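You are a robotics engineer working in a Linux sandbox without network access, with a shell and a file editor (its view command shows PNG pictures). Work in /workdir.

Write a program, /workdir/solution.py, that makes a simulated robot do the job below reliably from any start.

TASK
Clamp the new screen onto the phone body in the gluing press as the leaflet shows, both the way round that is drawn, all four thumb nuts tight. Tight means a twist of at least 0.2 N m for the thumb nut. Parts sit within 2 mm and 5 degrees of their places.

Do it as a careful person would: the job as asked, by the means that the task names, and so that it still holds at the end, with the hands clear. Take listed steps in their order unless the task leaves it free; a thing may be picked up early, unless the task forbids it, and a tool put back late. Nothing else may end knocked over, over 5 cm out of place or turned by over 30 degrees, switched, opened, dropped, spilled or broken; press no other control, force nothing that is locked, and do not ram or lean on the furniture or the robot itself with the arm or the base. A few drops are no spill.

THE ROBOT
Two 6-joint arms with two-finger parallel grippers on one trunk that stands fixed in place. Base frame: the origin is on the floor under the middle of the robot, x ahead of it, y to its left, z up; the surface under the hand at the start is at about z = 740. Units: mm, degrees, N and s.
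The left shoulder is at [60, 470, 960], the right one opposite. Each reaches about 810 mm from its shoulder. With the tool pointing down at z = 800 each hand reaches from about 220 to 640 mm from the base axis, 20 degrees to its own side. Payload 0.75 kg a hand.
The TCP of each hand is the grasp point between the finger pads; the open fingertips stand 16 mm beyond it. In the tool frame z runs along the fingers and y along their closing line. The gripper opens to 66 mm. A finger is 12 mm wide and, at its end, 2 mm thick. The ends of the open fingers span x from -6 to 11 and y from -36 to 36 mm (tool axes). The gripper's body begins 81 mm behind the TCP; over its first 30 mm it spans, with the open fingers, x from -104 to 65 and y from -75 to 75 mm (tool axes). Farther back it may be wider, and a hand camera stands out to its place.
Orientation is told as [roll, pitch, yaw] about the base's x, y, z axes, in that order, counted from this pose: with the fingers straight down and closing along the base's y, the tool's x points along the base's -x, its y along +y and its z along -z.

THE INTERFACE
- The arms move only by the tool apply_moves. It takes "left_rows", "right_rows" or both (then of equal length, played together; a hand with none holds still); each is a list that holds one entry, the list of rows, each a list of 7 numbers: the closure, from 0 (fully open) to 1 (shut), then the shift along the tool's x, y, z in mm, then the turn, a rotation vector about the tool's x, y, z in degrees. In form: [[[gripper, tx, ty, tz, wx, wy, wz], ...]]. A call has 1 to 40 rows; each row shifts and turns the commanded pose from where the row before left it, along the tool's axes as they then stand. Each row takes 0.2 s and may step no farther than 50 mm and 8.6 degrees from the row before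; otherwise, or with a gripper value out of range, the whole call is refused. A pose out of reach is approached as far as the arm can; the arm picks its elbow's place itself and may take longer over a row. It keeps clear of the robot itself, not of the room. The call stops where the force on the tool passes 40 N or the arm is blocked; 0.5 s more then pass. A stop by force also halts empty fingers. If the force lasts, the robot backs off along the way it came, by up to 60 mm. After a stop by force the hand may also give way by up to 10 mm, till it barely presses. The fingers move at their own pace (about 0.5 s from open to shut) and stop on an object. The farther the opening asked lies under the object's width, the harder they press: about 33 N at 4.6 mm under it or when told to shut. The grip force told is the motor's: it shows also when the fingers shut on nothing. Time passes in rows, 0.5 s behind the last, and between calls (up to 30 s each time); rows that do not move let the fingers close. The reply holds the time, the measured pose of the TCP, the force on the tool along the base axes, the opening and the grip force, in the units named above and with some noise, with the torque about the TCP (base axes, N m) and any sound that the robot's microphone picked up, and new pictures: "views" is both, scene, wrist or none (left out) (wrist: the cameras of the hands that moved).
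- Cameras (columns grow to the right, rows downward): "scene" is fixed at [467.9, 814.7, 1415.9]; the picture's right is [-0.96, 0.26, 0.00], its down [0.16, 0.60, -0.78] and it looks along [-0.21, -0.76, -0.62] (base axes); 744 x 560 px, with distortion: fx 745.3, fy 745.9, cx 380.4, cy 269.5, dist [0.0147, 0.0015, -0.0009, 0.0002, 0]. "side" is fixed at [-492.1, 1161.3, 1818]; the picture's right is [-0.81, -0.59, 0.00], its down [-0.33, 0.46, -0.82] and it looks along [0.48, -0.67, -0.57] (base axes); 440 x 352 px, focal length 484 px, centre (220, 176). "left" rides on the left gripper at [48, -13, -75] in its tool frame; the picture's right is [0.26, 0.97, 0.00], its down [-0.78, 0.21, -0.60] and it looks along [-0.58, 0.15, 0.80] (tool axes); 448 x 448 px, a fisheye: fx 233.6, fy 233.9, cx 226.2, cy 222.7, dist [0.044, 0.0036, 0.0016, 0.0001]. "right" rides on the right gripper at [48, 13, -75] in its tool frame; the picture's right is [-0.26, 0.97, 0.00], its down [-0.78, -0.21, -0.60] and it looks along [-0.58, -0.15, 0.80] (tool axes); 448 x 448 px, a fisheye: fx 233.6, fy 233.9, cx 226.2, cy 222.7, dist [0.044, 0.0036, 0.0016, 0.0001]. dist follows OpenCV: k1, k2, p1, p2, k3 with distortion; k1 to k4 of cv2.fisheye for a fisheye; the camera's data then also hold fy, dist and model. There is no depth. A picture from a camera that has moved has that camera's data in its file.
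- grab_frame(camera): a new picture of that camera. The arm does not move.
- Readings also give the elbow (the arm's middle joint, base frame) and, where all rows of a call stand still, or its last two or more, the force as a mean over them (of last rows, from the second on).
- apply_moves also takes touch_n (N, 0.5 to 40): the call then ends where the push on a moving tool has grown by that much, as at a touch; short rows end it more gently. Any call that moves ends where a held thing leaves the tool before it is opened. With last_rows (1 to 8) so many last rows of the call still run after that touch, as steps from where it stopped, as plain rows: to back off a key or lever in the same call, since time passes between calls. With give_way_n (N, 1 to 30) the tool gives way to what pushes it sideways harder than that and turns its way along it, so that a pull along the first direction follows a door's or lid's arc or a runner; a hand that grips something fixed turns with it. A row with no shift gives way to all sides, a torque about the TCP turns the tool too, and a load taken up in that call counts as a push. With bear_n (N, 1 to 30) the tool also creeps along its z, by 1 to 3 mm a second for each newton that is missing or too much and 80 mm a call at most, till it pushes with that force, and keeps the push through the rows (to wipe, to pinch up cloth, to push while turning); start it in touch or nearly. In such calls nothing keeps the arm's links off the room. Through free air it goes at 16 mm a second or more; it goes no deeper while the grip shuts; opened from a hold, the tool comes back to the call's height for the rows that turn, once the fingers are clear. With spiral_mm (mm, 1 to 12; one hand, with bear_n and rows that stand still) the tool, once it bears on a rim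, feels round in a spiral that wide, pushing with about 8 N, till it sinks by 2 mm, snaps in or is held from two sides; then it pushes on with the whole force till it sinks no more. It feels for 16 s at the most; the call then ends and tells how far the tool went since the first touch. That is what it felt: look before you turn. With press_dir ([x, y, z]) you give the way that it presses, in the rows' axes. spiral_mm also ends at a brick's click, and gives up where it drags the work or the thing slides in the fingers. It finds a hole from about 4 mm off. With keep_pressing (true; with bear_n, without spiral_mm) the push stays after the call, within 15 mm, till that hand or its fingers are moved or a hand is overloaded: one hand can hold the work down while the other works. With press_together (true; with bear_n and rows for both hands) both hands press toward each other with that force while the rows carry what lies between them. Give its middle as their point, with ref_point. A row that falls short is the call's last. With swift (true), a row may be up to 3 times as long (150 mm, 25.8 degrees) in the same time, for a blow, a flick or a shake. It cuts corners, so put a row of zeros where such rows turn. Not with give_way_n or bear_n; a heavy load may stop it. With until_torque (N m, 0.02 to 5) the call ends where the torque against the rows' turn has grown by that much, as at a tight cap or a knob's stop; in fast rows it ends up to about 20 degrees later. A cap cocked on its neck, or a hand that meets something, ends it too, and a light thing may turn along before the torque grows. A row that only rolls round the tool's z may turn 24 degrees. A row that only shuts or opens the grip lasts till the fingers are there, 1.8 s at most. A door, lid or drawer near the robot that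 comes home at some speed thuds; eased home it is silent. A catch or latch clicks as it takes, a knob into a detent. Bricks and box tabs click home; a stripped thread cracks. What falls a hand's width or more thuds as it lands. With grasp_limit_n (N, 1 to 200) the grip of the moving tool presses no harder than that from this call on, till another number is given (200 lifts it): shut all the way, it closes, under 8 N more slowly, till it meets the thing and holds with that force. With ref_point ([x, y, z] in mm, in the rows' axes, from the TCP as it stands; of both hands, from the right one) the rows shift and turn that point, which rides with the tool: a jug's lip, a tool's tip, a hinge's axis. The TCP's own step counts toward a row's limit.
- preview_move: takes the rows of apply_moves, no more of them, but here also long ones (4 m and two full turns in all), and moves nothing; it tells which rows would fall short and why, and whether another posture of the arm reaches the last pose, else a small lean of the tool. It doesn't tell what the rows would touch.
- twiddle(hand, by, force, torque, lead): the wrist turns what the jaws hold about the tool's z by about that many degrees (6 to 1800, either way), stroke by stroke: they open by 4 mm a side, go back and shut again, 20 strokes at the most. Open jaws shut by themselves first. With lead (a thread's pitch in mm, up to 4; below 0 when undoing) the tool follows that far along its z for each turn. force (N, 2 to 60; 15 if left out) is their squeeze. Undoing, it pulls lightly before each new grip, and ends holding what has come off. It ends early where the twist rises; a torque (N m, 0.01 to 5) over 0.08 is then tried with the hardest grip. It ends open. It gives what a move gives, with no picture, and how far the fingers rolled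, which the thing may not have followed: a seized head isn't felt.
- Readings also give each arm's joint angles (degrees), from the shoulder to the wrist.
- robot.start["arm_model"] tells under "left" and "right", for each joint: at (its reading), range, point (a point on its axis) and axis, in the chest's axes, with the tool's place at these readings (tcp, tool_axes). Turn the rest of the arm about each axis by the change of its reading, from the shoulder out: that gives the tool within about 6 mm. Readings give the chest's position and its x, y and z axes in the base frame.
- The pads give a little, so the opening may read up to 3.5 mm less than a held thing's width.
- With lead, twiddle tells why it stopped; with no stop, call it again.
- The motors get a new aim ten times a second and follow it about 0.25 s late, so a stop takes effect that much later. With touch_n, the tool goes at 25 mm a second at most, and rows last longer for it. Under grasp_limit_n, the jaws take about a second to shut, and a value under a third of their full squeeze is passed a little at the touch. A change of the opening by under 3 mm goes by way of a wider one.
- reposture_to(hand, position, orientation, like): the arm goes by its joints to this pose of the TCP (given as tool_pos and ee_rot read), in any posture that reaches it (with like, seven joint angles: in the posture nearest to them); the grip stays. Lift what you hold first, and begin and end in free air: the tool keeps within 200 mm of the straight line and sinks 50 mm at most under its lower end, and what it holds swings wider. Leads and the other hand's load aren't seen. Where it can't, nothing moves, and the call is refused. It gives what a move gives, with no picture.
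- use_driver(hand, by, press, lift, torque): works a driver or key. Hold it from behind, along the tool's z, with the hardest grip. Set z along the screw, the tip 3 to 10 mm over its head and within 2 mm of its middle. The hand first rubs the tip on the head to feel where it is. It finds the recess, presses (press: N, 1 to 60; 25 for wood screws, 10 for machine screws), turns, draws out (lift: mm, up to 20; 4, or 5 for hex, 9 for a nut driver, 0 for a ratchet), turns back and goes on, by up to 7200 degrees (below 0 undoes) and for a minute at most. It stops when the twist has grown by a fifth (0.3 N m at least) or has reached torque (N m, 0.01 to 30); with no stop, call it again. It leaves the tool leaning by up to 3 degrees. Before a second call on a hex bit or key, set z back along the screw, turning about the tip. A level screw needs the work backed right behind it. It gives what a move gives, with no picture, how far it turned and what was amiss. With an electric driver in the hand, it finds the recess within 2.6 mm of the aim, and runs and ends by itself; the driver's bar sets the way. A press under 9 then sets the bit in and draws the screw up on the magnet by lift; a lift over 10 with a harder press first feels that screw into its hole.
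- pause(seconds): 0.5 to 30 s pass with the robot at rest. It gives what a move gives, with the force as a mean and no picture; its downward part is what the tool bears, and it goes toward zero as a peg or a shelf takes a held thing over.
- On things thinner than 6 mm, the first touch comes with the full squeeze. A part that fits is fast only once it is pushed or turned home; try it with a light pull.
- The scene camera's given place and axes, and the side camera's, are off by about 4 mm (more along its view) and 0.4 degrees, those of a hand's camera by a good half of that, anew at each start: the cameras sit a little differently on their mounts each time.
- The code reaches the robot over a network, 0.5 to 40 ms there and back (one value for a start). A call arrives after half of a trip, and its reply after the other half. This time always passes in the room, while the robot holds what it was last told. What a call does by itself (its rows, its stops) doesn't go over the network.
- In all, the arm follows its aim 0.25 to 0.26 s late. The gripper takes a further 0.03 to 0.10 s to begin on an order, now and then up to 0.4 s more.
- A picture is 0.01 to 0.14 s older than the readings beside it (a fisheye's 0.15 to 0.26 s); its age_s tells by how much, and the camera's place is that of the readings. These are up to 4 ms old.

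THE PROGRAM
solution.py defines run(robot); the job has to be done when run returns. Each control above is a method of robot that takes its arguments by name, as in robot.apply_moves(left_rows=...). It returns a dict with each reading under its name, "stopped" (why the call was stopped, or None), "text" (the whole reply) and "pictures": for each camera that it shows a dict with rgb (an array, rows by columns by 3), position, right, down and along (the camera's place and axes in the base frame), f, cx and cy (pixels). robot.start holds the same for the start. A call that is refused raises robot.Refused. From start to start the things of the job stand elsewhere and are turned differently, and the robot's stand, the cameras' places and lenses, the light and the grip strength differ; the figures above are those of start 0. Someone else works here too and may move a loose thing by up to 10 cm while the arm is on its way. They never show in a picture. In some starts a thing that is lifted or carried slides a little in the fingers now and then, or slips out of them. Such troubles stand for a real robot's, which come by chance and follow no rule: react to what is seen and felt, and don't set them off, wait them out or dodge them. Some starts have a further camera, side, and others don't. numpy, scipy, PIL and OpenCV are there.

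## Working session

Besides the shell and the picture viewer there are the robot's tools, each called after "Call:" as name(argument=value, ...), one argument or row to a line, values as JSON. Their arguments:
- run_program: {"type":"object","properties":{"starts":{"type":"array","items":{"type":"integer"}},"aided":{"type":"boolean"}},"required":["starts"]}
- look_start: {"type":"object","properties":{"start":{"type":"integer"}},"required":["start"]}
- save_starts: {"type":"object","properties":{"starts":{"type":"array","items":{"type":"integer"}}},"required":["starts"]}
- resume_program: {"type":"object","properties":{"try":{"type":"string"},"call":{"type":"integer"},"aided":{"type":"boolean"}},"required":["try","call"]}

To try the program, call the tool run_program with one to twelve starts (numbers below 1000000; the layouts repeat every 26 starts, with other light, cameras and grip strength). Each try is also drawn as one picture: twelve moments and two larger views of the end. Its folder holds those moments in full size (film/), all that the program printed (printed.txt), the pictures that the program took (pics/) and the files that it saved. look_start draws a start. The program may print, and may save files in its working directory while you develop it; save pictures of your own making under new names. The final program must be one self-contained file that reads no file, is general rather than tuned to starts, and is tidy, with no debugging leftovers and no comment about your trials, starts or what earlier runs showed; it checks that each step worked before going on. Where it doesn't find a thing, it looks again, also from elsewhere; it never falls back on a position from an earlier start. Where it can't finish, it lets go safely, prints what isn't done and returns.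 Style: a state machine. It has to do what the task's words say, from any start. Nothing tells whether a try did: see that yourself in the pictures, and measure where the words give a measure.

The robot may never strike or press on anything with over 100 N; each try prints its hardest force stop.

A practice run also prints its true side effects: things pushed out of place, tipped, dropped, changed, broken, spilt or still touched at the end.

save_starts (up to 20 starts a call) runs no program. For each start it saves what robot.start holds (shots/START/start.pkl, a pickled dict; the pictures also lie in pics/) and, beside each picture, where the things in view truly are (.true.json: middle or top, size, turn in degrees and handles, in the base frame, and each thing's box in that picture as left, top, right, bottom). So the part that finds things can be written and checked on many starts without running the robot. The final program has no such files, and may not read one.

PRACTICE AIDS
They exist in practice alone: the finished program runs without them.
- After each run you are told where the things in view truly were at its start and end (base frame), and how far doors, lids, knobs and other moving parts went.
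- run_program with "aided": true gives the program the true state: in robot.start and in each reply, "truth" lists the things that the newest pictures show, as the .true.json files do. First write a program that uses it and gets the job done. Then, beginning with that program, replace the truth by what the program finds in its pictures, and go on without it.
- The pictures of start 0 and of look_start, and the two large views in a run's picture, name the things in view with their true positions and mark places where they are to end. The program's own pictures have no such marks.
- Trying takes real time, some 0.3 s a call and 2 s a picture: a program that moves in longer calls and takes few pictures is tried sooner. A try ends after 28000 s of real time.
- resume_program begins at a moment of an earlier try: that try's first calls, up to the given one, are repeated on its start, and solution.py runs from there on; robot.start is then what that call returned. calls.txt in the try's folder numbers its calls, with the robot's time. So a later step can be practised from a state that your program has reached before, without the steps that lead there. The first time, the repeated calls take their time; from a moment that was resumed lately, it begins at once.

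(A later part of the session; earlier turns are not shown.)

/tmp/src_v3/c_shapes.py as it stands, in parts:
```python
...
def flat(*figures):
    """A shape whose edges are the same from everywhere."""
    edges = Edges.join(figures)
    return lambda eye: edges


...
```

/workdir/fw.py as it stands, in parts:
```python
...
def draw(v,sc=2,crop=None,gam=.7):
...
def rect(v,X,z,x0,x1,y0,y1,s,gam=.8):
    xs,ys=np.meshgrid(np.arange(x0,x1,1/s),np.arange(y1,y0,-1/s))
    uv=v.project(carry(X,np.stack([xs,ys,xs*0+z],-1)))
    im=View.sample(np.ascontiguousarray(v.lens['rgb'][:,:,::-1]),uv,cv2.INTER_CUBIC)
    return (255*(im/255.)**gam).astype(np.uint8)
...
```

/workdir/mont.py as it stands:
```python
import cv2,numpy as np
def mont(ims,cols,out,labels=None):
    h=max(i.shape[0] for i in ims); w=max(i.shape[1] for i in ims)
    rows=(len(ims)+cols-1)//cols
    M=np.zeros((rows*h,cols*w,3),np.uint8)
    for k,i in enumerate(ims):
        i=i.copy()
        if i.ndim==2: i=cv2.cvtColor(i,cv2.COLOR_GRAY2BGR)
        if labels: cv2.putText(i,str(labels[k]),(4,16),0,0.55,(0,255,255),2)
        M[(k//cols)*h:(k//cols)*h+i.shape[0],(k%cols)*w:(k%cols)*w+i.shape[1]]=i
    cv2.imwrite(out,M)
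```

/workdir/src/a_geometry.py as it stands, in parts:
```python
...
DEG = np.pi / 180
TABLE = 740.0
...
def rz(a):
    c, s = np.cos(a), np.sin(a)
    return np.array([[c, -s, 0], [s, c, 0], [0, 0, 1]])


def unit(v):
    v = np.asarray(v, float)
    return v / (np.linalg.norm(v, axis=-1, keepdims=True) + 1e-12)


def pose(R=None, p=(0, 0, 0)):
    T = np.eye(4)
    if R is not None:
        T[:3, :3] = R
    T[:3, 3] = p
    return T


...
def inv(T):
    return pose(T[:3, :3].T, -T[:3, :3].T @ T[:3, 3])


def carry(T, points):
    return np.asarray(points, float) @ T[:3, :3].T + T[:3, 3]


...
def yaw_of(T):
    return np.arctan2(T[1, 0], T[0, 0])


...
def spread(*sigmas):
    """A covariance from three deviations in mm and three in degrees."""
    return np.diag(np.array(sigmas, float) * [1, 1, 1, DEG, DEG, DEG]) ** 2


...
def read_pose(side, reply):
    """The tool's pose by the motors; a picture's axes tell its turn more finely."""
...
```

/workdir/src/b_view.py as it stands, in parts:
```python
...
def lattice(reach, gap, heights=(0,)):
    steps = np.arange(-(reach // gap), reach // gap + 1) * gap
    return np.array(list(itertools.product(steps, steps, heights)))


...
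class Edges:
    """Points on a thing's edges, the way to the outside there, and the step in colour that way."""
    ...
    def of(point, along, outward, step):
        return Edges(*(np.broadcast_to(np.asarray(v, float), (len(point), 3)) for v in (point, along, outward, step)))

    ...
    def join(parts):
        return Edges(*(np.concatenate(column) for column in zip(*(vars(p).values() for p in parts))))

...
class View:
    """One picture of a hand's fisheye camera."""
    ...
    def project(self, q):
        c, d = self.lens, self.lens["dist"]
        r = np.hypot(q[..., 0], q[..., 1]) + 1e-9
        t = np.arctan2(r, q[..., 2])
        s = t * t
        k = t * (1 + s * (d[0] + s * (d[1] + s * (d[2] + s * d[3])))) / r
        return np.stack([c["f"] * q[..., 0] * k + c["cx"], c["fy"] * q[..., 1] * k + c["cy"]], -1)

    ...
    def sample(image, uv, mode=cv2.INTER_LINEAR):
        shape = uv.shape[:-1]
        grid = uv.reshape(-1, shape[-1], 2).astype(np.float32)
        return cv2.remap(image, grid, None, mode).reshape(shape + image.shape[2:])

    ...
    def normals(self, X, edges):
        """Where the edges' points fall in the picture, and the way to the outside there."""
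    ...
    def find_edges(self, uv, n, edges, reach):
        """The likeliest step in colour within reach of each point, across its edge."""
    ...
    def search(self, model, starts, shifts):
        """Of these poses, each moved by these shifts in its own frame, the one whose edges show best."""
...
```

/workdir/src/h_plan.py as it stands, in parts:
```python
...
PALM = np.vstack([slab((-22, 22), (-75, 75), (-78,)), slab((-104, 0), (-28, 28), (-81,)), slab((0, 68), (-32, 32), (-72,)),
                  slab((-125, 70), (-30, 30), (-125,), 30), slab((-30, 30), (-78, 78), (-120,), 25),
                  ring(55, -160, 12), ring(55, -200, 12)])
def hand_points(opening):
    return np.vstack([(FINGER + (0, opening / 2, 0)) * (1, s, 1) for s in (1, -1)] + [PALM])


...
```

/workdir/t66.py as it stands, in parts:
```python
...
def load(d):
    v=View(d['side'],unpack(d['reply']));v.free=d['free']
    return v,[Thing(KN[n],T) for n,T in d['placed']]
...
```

View /workdir/v/s.png

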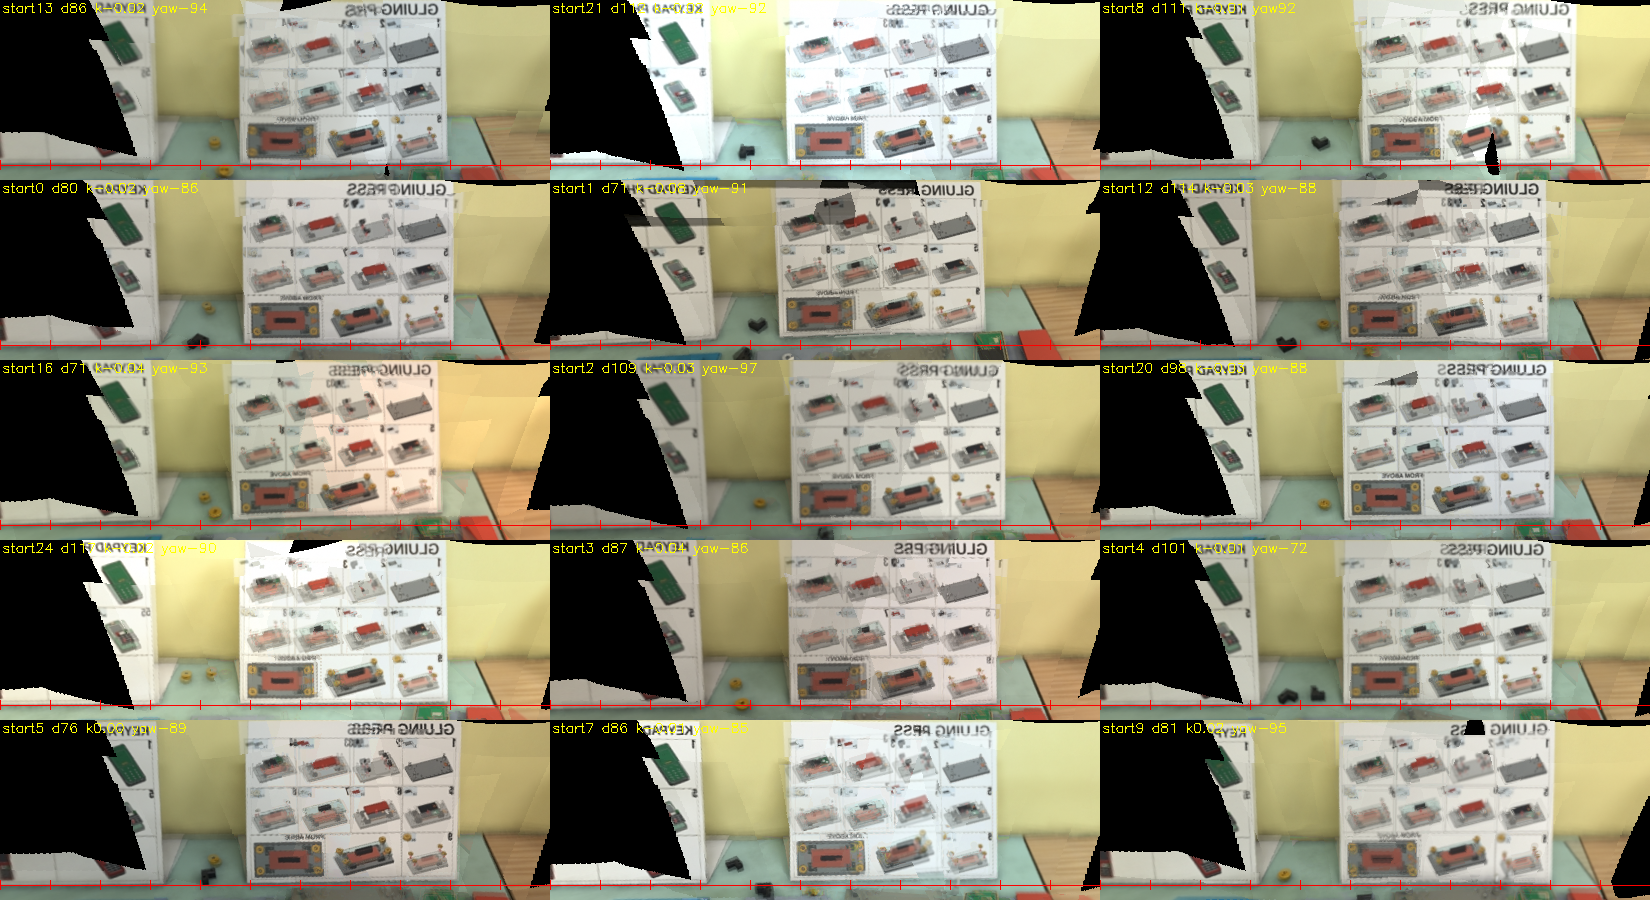

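```bash
cd /workdir; cat src/c_shapes.py | sed -n 1,92p | grep -v '^$' | head -80; cat > t73.py <<'E'
exec(open('fw.py').read())
S=np.array([np.cos(55*DEG),0,np.sin(55*DEG)])
def sheet(y0,y1,h=290): return np.array([(0,y0,0),h*S+(0,y0,0),h*S+(0,y1,0),(0,y1,0)],float)
def side(p,q,out,gap=8):
    n=int(np.linalg.norm(q-p)/gap);return Edges.of(p+(q-p)*((np.arange(n)+.5)/n)[:,None],unit(q-p),out,(0,.12,.12))
Y=np.array([0,1.,0])
def model(W=210,G=378):
    return flat(side(-W*Y,W*Y,-S),side(W*Y,W*Y+280*S,Y),side(-W*Y,-W*Y+280*S,-Y),side(-G*Y,-G*Y+280*S,Y),side(-G*Y-200*Y,-G*Y,-S))
M=model()
ims=[]
for f in sorted(glob.glob('/tmp/sv_*.pkl')):
    V,start,k,P,paper=pickle.load(open(f,'rb'));out=[];t0=time.time()
    for v,C in V:
        v.slopes=[cv2.GaussianBlur(cv2.Sobel(v.colour, cv2.CV_32F, *d) / 8, (0, 0), 1.2) for d in ((1, 0), (0, 1))]
        X0=inv(C)@pose(p=(P[0,3]+95,P[1,3],TABLE))
        X=v.search(M,[X0@pose(rz(a*DEG)) for a in (-3,-1.5,0,1.5,3)],lattice(100,4))
        fit=v.fit(M,X0,spread(50,50,1.5,.4,.4,3),X)
        T=C@fit.X;out.append('%.2f/%d:%.0f,%.0f,%.1f'%(fit.share,fit.count,T[0,3]-P[0,3],T[1,3]-P[1,3],yaw_of(T)/DEG))
        if f.endswith('t1.pkl') and len(ims)<6 and v is not V[2][0]: ims.append(draw(v,1.1))
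    print(f[12:-4],'%.1fs'%(time.time()-t0),' '.join(out))
cv2.imwrite('v/s.png',np.vstack([np.hstack(ims[:3]),np.hstack(ims[3:])]))
E
python t73.py
```

```text
# ---------------------------------------------------------------- what the things look like
def stations(a, b, gap):
    a, b = np.asarray(a, float), np.asarray(b, float)
    n = max(1, round(np.linalg.norm(b - a) / gap))
    return a + (b - a) * ((np.arange(n) + 0.5) / n)[:, None]
def drawn(corners, gap, step):
    """The edges of a level figure whose corners run anticlockwise."""
    corners = np.asarray(corners, float)
    return Edges.join([Edges.of(stations(a, b, gap), unit(b - a), np.cross(unit(b - a), UP), step)
                       for a, b in zip(corners, np.roll(corners, -1, 0))])
def flat(*figures):
    """A shape whose edges are the same from everywhere."""
    edges = Edges.join(figures)
    return lambda eye: edges
def oblong(length, width, z, radius=0.0, centre=(0, 0)):
    """The corners of a level rectangle, rounded by radius."""
    arc = np.linspace(0, np.pi / 2, 4) if radius else np.zeros(1)
    return np.array([(centre[0] + sx * (length / 2 - radius) + radius * np.cos(a + k * np.pi / 2),
                      centre[1] + sy * (width / 2 - radius) + radius * np.sin(a + k * np.pi / 2), z)
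                     for k, (sx, sy) in enumerate(((1, 1), (-1, 1), (-1, -1), (1, -1))) for a in arc])
def prism(corners, height):
    return np.vstack([corners, corners + height * UP])
def planes_of(piece):
    return np.unique(ConvexHull(piece).equations.round(5), axis=0)
def crossing(planes, points, eye, margin=0.0):
    """How far along the sight from each point to the eye it leaves a convex piece; -inf where it misses it."""
    rate, height = unit(eye - points) @ planes[:, :3].T + 1e-9, points @ planes[:, :3].T + planes[:, 3] - margin
    enter = np.where(rate < 0, -height / rate, -np.inf).max(1)
    leave = np.where(rate > 0, -height / rate, np.inf).min(1)
    return np.where(enter < leave, leave, -np.inf)
class Shape:
    """A thing made of convex pieces, with marks on its top faces; its origin is on its underside."""
    def __init__(self, pieces, gap, step, marks=()):
        self.pieces = [np.asarray(piece, float) for piece in pieces]
        self.marks = list(marks)
        self.planes = [planes_of(piece) for piece in self.pieces]
        edges, faces, owner = [], [], []
        for k, piece in enumerate(self.pieces):
            hull = ConvexHull(piece)
            for i, neighbours in enumerate(hull.neighbors):
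                for corner, j in enumerate(neighbours):
                    n1, n2 = hull.equations[i, :3], hull.equations[j, :3]
                    if i < j and n1 @ n2 < 0.999:
                        a, b = piece[np.delete(hull.simplices[i], corner)]
                        points = stations(a, b, gap)
                        edges.append(Edges.of(points, unit(b - a), unit(n1 + n2), step))
                        faces += [(n1, n2)] * len(points)
                        owner += [k] * len(points)
        self.edges, self.faces, self.owner = Edges.join(edges), np.array(faces), np.array(owner)
    def __call__(self, eye):
        """The outline and the marks as seen from eye."""
        facing = (self.faces * (eye - self.edges.point)[:, None]).sum(2) > 0
        rim = facing[:, 0] != facing[:, 1]
        edges, owner = self.edges[rim], self.owner[rim]
        sight = unit(eye - edges.point)
        beside = edges.point + 0.5 * unit(edges.outward - sight * (sight * edges.outward).sum(1)[:, None])
        clear = np.ones(len(owner), bool)
        for k, planes in enumerate(self.planes if len(self.planes) > 1 else ()):
            clear &= np.isinf(crossing(planes, beside, eye)) | (owner == k)
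        return Edges.join([edges[clear]] + [mark[unit(eye - mark.point)[:, 2] > 0.3] for mark in self.marks])
def finger_outline(opening):
    """The fingers' outline where it stands against the room, in the tool's frame."""
    lines = (((-2.55, 0.34, 13.0), (-25.05, 6.52, -50.0), 2.5, (-1, -1, 0)),
             ((7.0, 0.05, 16.7), (-2.0, -0.05, 16.15), 1.1, (0, -1, 1)),
             ((15.67, 18.14, -20.0), (9.18, 4.67, 12.0), 1.7, (1, 1, 1)))
    parts = []
    for s in (1, -1):
        for a, b, gap, outward in lines:
            a, b = (np.add(v, (0, opening / 2, 0)) * (1, s, 1) for v in (a, b))
            parts.append(Edges.of(stations(a, b, gap), unit(b - a), np.multiply(outward, (1, s, 1)), (0.4, 0, 0)))
    return flat(*parts)
start13 2.6s 0.00/0:95,0,0.0 0.15/7:74,-16,-0.1 0.00/0:95,0,0.0 0.00/0:95,0,-0.0 0.21/16:95,-10,0.6 0.15/18:100,-2,2.7 0.40/10:99,-8,0.0
start21 2.4s 0.09/4:91,-0,-0.3 0.15/7:96,-0,-0.8 0.10/7:91,-0,-0.9 0.53/33:172,-36,-3.9 0.66/57:169,-15,-0.2 0.39/36:143,-7,1.2 0.54/19:173,-28,-0.1
start8 2.0s 0.14/6:96,0,-0.9 0.15/7:88,-0,-0.7 0.10/7:84,-0,-0.7 0.44/34:164,20,-3.9 0.33/24:12,29,-0.3 0.13/13:87,35,1.7 0.20/5:106,0,-0.2
start0 2.2s 0.00/0:95,0,0.0 0.01/1:91,9,0.1 0.17/8:53,-5,1.2 0.00/0:95,0,-0.0 0.08/6:90,-13,-0.7 0.27/21:65,-2,0.2 0.19/22:51,-4,1.8
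start1 2.3s 0.07/4:86,-20,0.2 0.09/6:102,-21,0.1 0.30/13:95,-31,0.6 0.17/11:89,-31,0.3 0.45/30:164,-47,-2.9 0.40/34:161,-29,0.1 0.38/29:167,-19,1.9
start12 2.5s 0.12/7:94,8,0.8 0.15/11:108,-7,0.1 0.28/13:103,-12,0.1 0.22/14:99,-13,0.5 0.56/37:182,-26,-3.4 0.40/32:113,-4,-0.5 0.20/26:91,-8,1.7
start16 2.6s 0.00/0:95,0,-0.0 0.09/6:89,-0,-0.4 0.15/7:81,-0,-0.6 0.00/0:95,0,0.0 0.10/8:79,-25,-0.4 0.46/38:147,-24,-2.0 0.15/19:96,-19,0.7
start2 2.0s 0.00/0:95,-0,0.0 0.07/5:92,0,0.0 0.13/6:86,0,0.6 0.00/0:95,0,-0.0 0.14/13:81,1,-0.2 0.16/13:95,-3,-0.1 0.13/17:91,-5,1.4
start20 2.2s 0.14/8:100,-2,-1.0 0.11/7:110,0,-0.5 0.17/8:100,5,-0.7 0.11/8:94,4,-1.2 0.32/29:90,13,-3.6 0.43/34:95,1,-0.0 0.20/26:83,-2,1.4
start24 2.7s 0.00/0:95,0,0.0 0.09/6:116,-8,-0.3 0.14/7:114,-0,0.6 0.11/7:110,-0,1.1 0.54/37:176,-30,-1.9 0.33/26:95,-9,0.8 0.17/22:84,-7,2.3
start3 2.6s 0.00/0:95,-0,-0.0 0.10/7:73,-0,0.4 0.12/6:67,-0,0.2 0.00/0:95,0,0.0 0.38/29:146,-29,-2.8 0.25/19:69,-7,0.5 0.14/17:98,-4,2.4
start4 2.5s 0.21/12:90,-6,0.5 0.12/8:95,-2,-0.2 0.17/8:88,-6,-0.2 0.12/8:83,-8,-0.3 0.18/12:152,-30,-0.2 0.24/19:95,-3,-0.3 0.18/22:71,-7,1.3
start5 2.5s 0.09/4:89,12,0.5 0.22/15:74,-2,2.1 0.38/18:63,1,1.3 0.14/10:94,10,0.9 0.30/25:132,-19,-3.4 0.30/23:64,3,-1.1 0.20/24:96,6,0.7
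start7 2.1s 0.02/1:101,24,0.3 0.06/5:82,0,0.0 0.15/7:65,-17,0.3 0.00/0:95,0,0.0 0.38/24:153,-30,-2.6 0.49/37:81,-9,-1.0 0.17/22:96,-8,1.0
start9 2.0s 0.00/0:95,-0,0.0 0.01/1:96,-0,-0.0 0.10/6:75,-0,-0.4 0.00/0:95,0,0.0 0.52/32:135,-22,-2.4 0.31/23:70,-13,-1.6 0.17/21:97,-8,0.1
```

View /workdir/v/s.png

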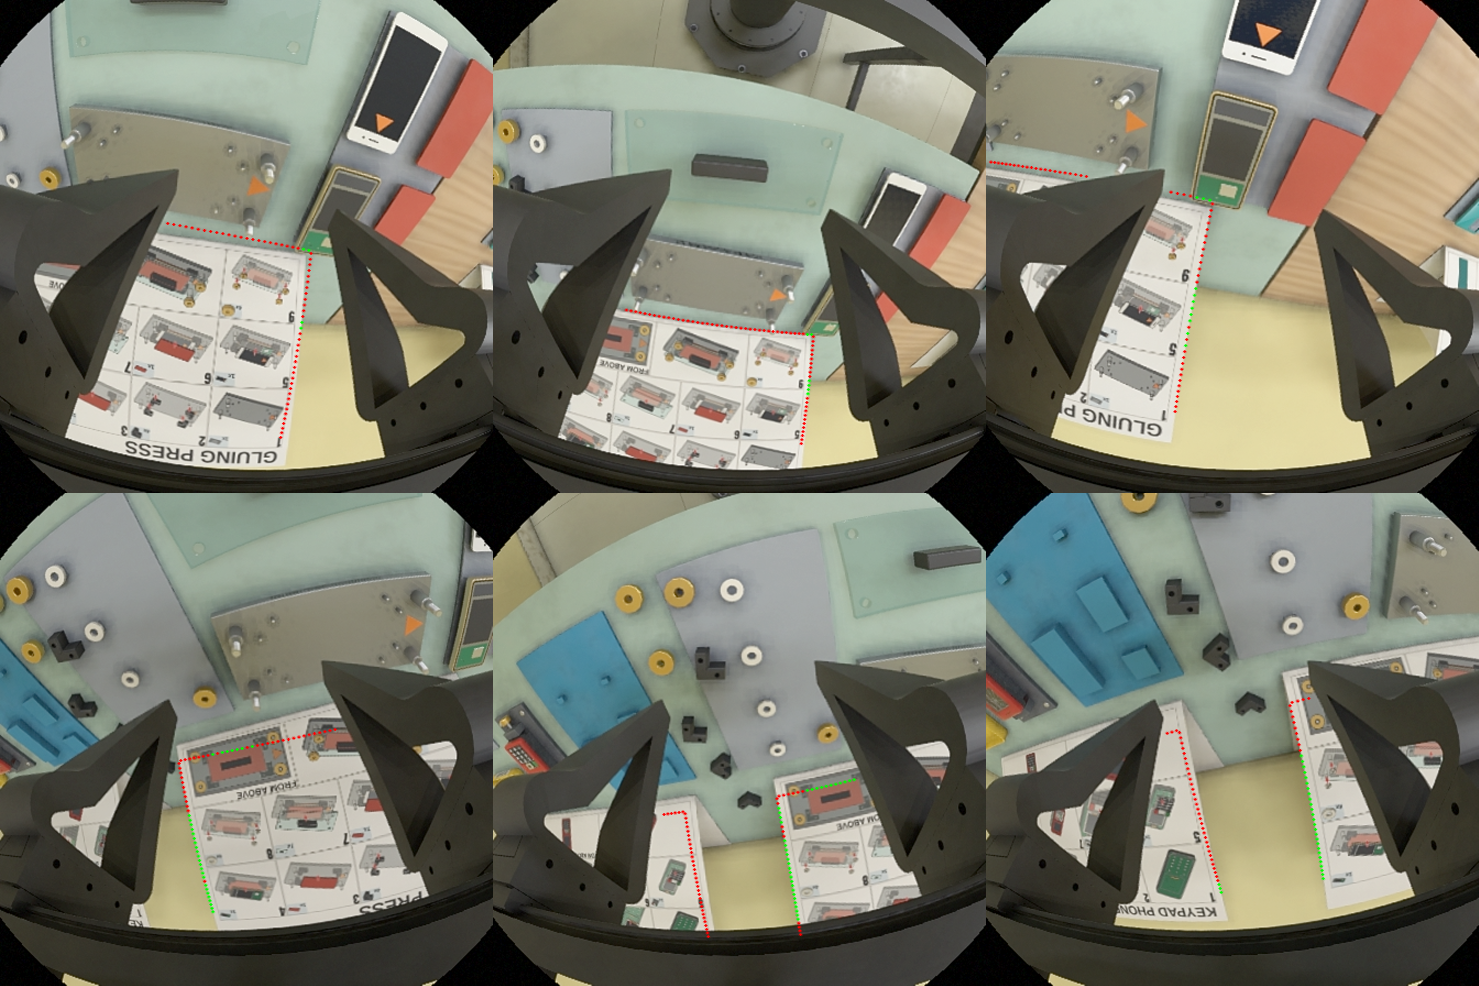

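```bash
cd /workdir; sed -i 's/(0,.12,.12)/(-.15,.35,.2)/' t73.py; python t73.py
```

```text
start13 2.3s 1.00/26:88,0,-0.4 1.00/49:90,-15,-0.2 1.00/65:88,-13,-0.8 0.67/44:92,-21,0.6 0.74/57:89,-9,-0.1 0.60/76:93,-3,0.4 0.96/24:99,-7,-0.6
start21 2.4s 0.94/29:114,8,-0.8 0.98/47:118,-14,0.3 1.00/62:115,-14,-0.4 0.68/36:118,-25,-0.0 0.69/61:170,-15,-0.1 0.59/63:118,-10,1.3 0.79/26:119,-15,-0.2
start8 2.6s 0.96/24:117,-0,-4.6 0.92/48:119,41,1.3 0.70/48:115,45,-0.6 0.46/36:111,24,0.9 0.52/43:113,36,-0.4 0.28/32:112,-8,0.7 1.00/28:116,37,-0.9
start0 2.8s 1.00/27:83,23,0.4 0.70/48:87,8,-0.0 1.00/47:89,-2,0.9 1.00/67:85,-1,0.1 0.83/65:88,-15,0.4 0.76/59:87,-2,-0.3 0.68/83:86,1,-0.2
start1 2.8s 0.67/40:116,-25,7.3 0.75/50:105,-22,1.0 0.98/43:104,-31,0.9 1.00/62:102,-31,0.5 0.60/36:110,-36,1.3 0.53/49:212,-32,0.6 0.74/82:109,-23,1.3
start12 2.7s 0.56/35:128,11,5.7 0.66/52:121,-3,0.2 1.00/47:121,-12,0.6 1.00/46:119,-12,0.6 0.55/39:126,-15,0.5 0.77/62:129,-5,-0.5 0.67/76:125,-4,0.2
start16 2.8s 0.68/41:94,-9,-1.8 0.67/44:102,-11,-0.3 1.00/46:101,-22,-0.4 1.00/63:98,-22,-1.1 0.48/35:99,-36,-0.9 0.70/58:146,-25,-1.4 0.61/79:101,-16,0.4
start2 2.8s 0.97/31:123,-11,1.5 0.74/54:127,12,1.5 1.00/48:125,4,1.5 1.00/63:123,5,0.9 0.70/43:128,-5,-3.4 0.68/54:121,-3,-0.7 0.63/76:117,-1,-0.6
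start20 2.7s 0.74/43:120,-4,2.5 0.76/52:118,12,0.6 1.00/47:119,4,1.2 1.00/68:115,3,0.2 0.75/61:117,-10,0.3 0.78/62:119,1,-0.6 0.70/83:116,3,-0.6
start24 2.7s 0.97/28:123,-16,-1.0 0.70/47:124,-4,-0.3 0.96/46:124,-13,-0.3 0.98/60:120,-11,-0.9 0.67/43:128,-11,-2.2 0.75/60:121,-9,-0.3 0.58/64:125,-1,-0.2
start3 2.7s 0.78/31:84,4,1.8 0.68/49:87,-5,0.6 1.00/47:88,-14,1.0 0.99/70:84,-13,0.1 0.79/59:93,-20,1.1 0.73/57:93,-8,0.0 0.64/81:92,-5,0.5
start4 2.7s 0.62/38:105,3,-0.3 0.69/47:106,2,0.0 1.00/47:106,-6,0.4 0.98/64:103,-6,-0.4 0.63/40:107,-14,-0.1 0.77/61:108,-3,-0.7 0.67/86:107,-2,-0.5
start5 2.8s 0.84/36:88,22,-1.6 0.73/51:90,15,-1.3 0.98/47:95,4,1.1 0.89/63:87,10,-0.1 0.72/71:85,-5,-0.7 0.72/55:86,3,-1.6 0.69/83:83,5,-1.3
start7 2.7s 0.77/37:124,35,-4.6 0.67/60:106,-11,-2.2 1.00/48:102,-14,-0.1 1.00/65:100,-13,-0.8 0.61/46:110,-14,-3.4 0.75/57:103,-10,-1.8 0.62/77:102,-8,-1.6
start9 2.7s 0.91/42:96,-22,-1.6 0.68/68:99,-21,-1.3 0.61/36:90,-5,-0.8 1.00/69:86,-7,-0.2 0.68/44:85,-14,-0.7 0.75/57:83,-14,-1.6 0.78/93:83,-9,-1.5
```

```bash
cd /workdir; cat > t74.py <<'E'
exec(open('fw.py').read())
from scipy.optimize import least_squares
Y=np.array([0,1.,0]);X_=np.array([1.,0,0])
def side(p,q,out,n): return Edges.of(p+(q-p)*((np.arange(n)+.5)/n)[:,None],unit(q-p),out,(-.15,.35,.2))
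def model(g):
    W,G,a,dx,a2=g;S=np.array([np.cos(a*DEG),0,np.sin(a*DEG)]);S2=np.array([np.cos(a2*DEG),0,np.sin(a2*DEG)]);N=-G*Y+dx*X_
    return Edges.join([side(-W*Y,W*Y,-S,50),side(W*Y,W*Y+270*S,Y,30),side(-W*Y,-W*Y+270*S,-Y,30),side(N,N+270*S2,Y,30),side(N-200*Y,N,-S2,25)])
D=[pickle.load(open(f,'rb')) for f in sorted(glob.glob('/tmp/sv_*.pkl'))]
names=[f[12:-4] for f in sorted(glob.glob('/tmp/sv_*.pkl'))]
init=dict(start13=(90,-10),start21=(117,-13),start8=(115,38),start0=(86,-2),start1=(105,-27),start12=(122,-8),start16=(100,-19),start2=(123,2),start20=(118,3),start24=(123,-9),start3=(89,-10),start4=(106,-4),start5=(86,5),start7=(102,-11),start9=(85,-9))
g=np.array([210,378,55,0,55.]);Ps=np.array([(d[3][0,3]+init[n][0],d[3][1,3]+init[n][1],0) for d,n in zip(D,names)])
TT=lambda p:pose(rz(p[2]*DEG),(p[0],p[1],TABLE))
for reach in (9,7,5,4):
    obs=[];E=model(g)
    for i,d in enumerate(D):
        for v,C in d[0][1:]:
            X=inv(C)@TT(Ps[i]);uv,n=v.normals(X,E);t,f=v.find_edges(uv,n,E,reach);f&=(carry(X,E.point)[:,2]>0)&(View.sample(v.free,uv,cv2.INTER_NEAREST)>0)
            obs.append((i,v,C,f,t[f],n[f]))
    def res(x):
        E=model(x[:5]);P=x[5:].reshape(-1,3)
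        return np.concatenate([((t-v.project(carry(inv(C)@TT(P[i]),E.point[f])))*n).sum(1) for i,v,C,f,t,n in obs])
    r=least_squares(res,np.r_[g,Ps.ravel()],loss='cauchy',f_scale=1.5,max_nfev=15);g=r.x[:5];Ps=r.x[5:].reshape(-1,3)
    print(reach,g,len(r.fun),np.percentile(np.abs(r.fun),[50,80,90]))
for n,p,d in zip(names,Ps,D): print(n,p,p[:2]-d[3][:2,3])
pickle.dump(dict(zip(names,Ps)),open('/tmp/leaf.pkl','wb'))
E
time python t74.py
```

```text
9 [208.34 376.41  62.54   0.39  59.87] 5767 [0.76 1.99 3.69]
7 [208.24 376.45  62.88   0.37  60.  ] 5641 [0.76 1.79 3.09]
5 [208.23 376.49  62.84   0.34  59.94] 5475 [0.72 1.62 2.5 ]
4 [208.13 376.49  62.79   0.18  59.95] 5307 [0.69 1.47 2.14]
start13 [553.07 106.87   0.9 ] [ 93.04 -13.67]
start21 [556.12  48.93   0.1 ] [117.38 -13.66]
start8 [550.44 155.89   0.37] [113.72  39.16]
start0 [560.06  65.9    0.37] [86.45 -1.87]
start1 [596.78 -20.15   1.84] [107.87 -28.65]
start12 [610.6  -36.03   0.98] [124.13  -8.34]
start16 [559.9   -6.59  -0.21] [ 99.46 -21.66]
start2 [609.67 116.94  -0.21] [120.85  -3.96]
start20 [608.84 -32.43   0.31] [116.23  -0.16]
start24 [551.65 105.08   0.52] [124.71 -11.61]
start3 [554.52  17.5    1.39] [ 90.67 -10.31]
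start4 [612.32  12.44   0.16] [106.22  -5.35]
start5 [612.05  57.69  -0.93] [85.9  1.5]
start7 [609.29 110.55  -0.91] [103.06 -11.57]
start9 [604.61 160.56  -1.23] [ 85.45 -12.37]
real	0m35.209s
user	0m36.699s
sys	0m1.808s
```

```bash
cd /workdir; cat > t75.py <<'E'
exec(open('fw.py').read())
LP=pickle.load(open('/tmp/leaf.pkl','rb'));ims=[]
for n in ('start0','start1','start24','start12'):
    V=pickle.load(open(f'/tmp/sv_018_{n}.pkl','rb'))[0];p=LP[n];T=pose(rz(p[2]*DEG),(p[0],p[1],TABLE))
    v,C=V[6];im=rect(v,inv(C)@T,0,-100,260,-460,-120,1.1)
    for d in (0,170): im[:,int((100+d)*1.1)]=(0,0,255)
    for y in (-208,-376): im[int((-120-y)*1.1)]=(0,0,255)
    ims.append(im)
top=np.hstack(ims);ims=[]
for s,side in ((7,'right'),(0,'left'),(3,'right'),(1,'right')):
    st=pickle.load(open(f'shots/{s}/start.pkl','rb'));c=st['pictures']['scene'];T=read_pose(side,st)
    R=np.array([c['right'],c['down'],c['along']]);K=np.array([[c['f'],0,c['cx']],[0,c['fy'],c['cy']],[0,0,1]])
    pr=lambda P:cv2.projectPoints((carry(T,P)-c['position'])@R.T,np.zeros(3),np.zeros(3),K,np.array(c['dist']))[0][:,0]
    im=cv2.resize((255*(c['rgb'][...,::-1]/255.)**.5).astype(np.uint8),None,fx=1.6,fy=1.6,interpolation=cv2.INTER_CUBIC)
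    for u in pr(PALM): cv2.circle(im,tuple((u*1.6).astype(int)),1,(0,0,255),-1)
    for u in pr(hand_points(66)[:-len(PALM)]): cv2.circle(im,tuple((u*1.6).astype(int)),0,(0,255,0),-1)
    x,y=(pr(np.array([[0,0,-70.]]))[0]*1.6).astype(int);im=cv2.copyMakeBorder(im,400,400,400,400,0)
    ims.append(im[y+150:y+650,x+202:x+598])
cv2.imwrite('v/s.png',np.vstack([top,np.hstack(ims)]))
E
python t75.py
```

```text
(no output)
```

View /workdir/v/s.png

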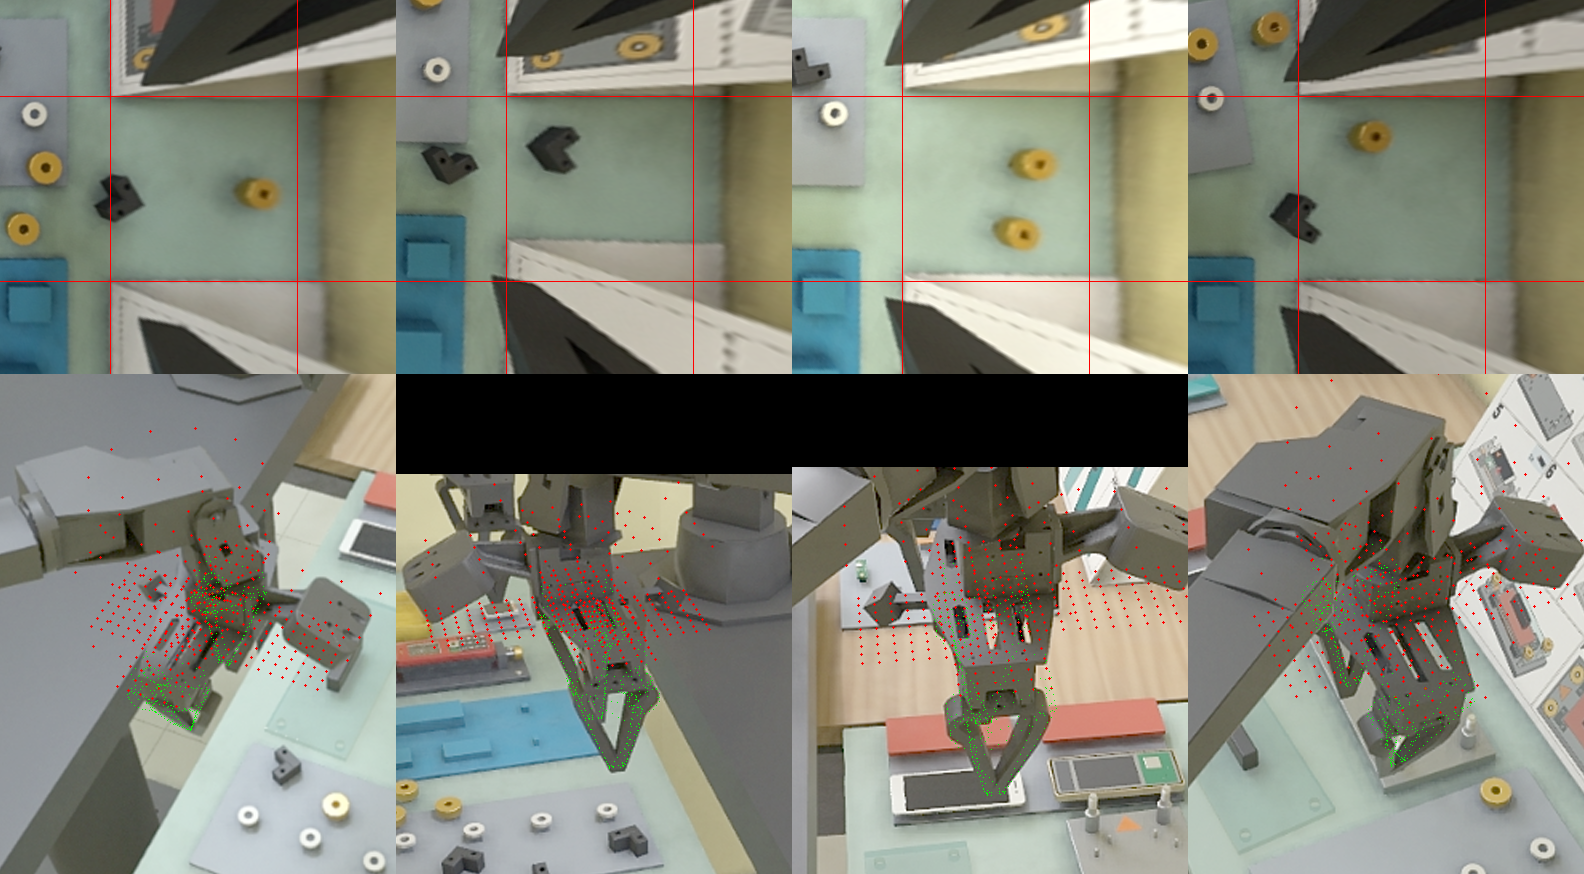

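```bash
cd /workdir; ls runs/018_start3/film | head -20; python - <<'E'
import cv2,glob,numpy as np
fs=[f for r in ('3','5','2','7') for f in sorted(glob.glob(f'runs/018_start{r}/film/*.png'))[1:13:2]][:24]
ims=[cv2.resize((255*(cv2.imread(f)/255.)**.6).astype(np.uint8),(320,240),interpolation=cv2.INTER_AREA) for f in fs]
for i,im in enumerate(ims): cv2.putText(im,str(i),(3,15),0,.6,(0,0,255),2)
cv2.imwrite('v/s.png',np.vstack([np.hstack(ims[i:i+6]) for i in range(0,24,6)]));print(list(enumerate(f[9:] for f in fs)))
E
```

```text
00_0s.png
01_71s.png
02_120s.png
03_195s.png
04_288s.png
05_403s.png
06_552s.png
07_759s.png
08_992s.png
09_1221s.png
10_1427s.png
11_1653s.png
[(0, 'start3/film/01_71s.png'), (1, 'start3/film/03_195s.png'), (2, 'start3/film/05_403s.png'), (3, 'start3/film/07_759s.png'), (4, 'start3/film/09_1221s.png'), (5, 'start3/film/11_1653s.png'), (6, 'start5/film/01_79s.png'), (7, 'start5/film/03_204s.png'), (8, 'start5/film/05_397s.png'), (9, 'start5/film/07_755s.png'), (10, 'start5/film/09_1207s.png'), (11, 'start5/film/11_1637s.png'), (12, 'start2/film/01_59s.png'), (13, 'start2/film/03_184s.png'), (14, 'start2/film/05_369s.png'), (15, 'start2/film/07_707s.png'), (16, 'start2/film/09_1129s.png'), (17, 'start2/film/11_1522s.png'), (18, 'start7/film/01_57s.png'), (19, 'start7/film/03_163s.png'), (20, 'start7/film/05_334s.png'), (21, 'start7/film/07_699s.png'), (22, 'start7/film/09_1014s.png'), (23, 'start7/film/11_1431s.png')]
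```

View /workdir/v/s.png

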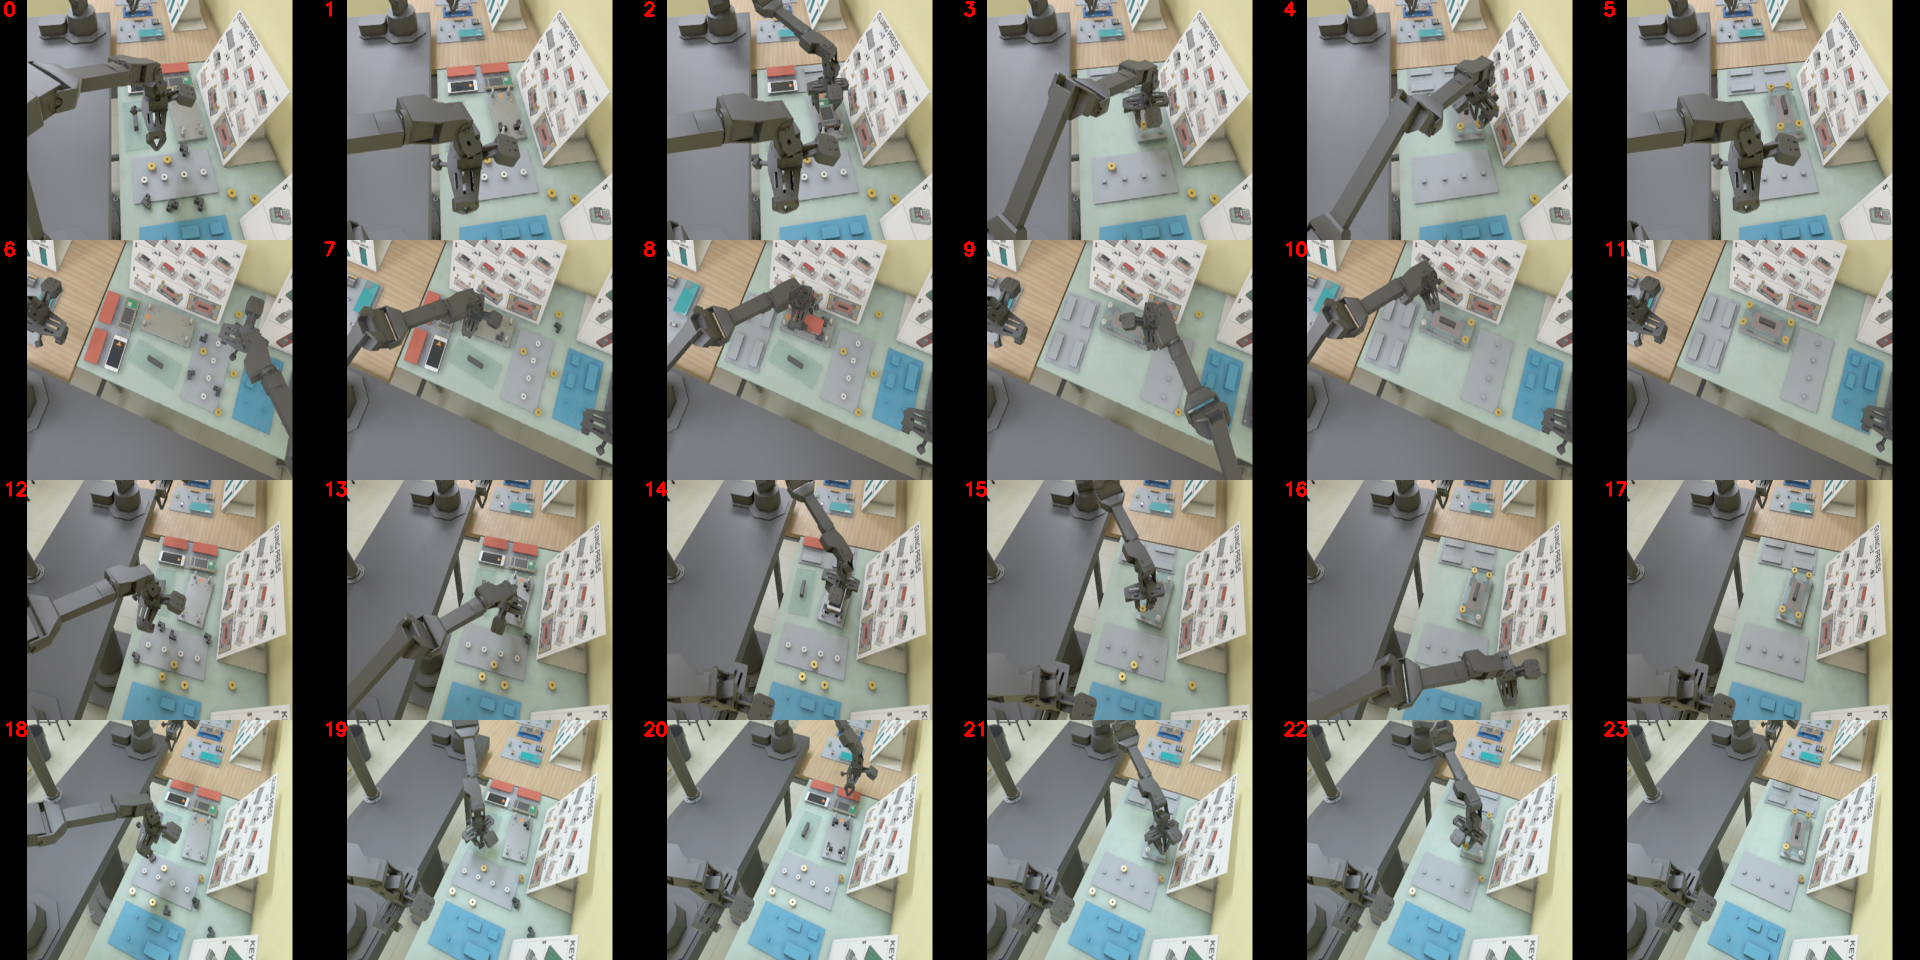

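```bash
cd /workdir; python - <<'E'
import cv2,glob,numpy as np
def c(f,x,y):
    im=cv2.imread(f);h,w=im.shape[:2];im=(255*(im/255.)**.5).astype(np.uint8);x=int(x*w/320);y=int(y*h/240)
    im=cv2.copyMakeBorder(im,200,200,200,200,0)[y+90:y+310,x+90:x+310];return cv2.resize(im,(500,500),interpolation=cv2.INTER_CUBIC)
cv2.imwrite('v/s.png',np.hstack([c('runs/018_start3/film/07_759s.png',188,100),c('runs/018_start2/film/07_707s.png',186,105),c('runs/018_start2/film/05_369s.png',198,95)]))
print(cv2.imread('runs/018_start3/film/07_759s.png').shape)
E
```

```text
(400, 640, 3)
```

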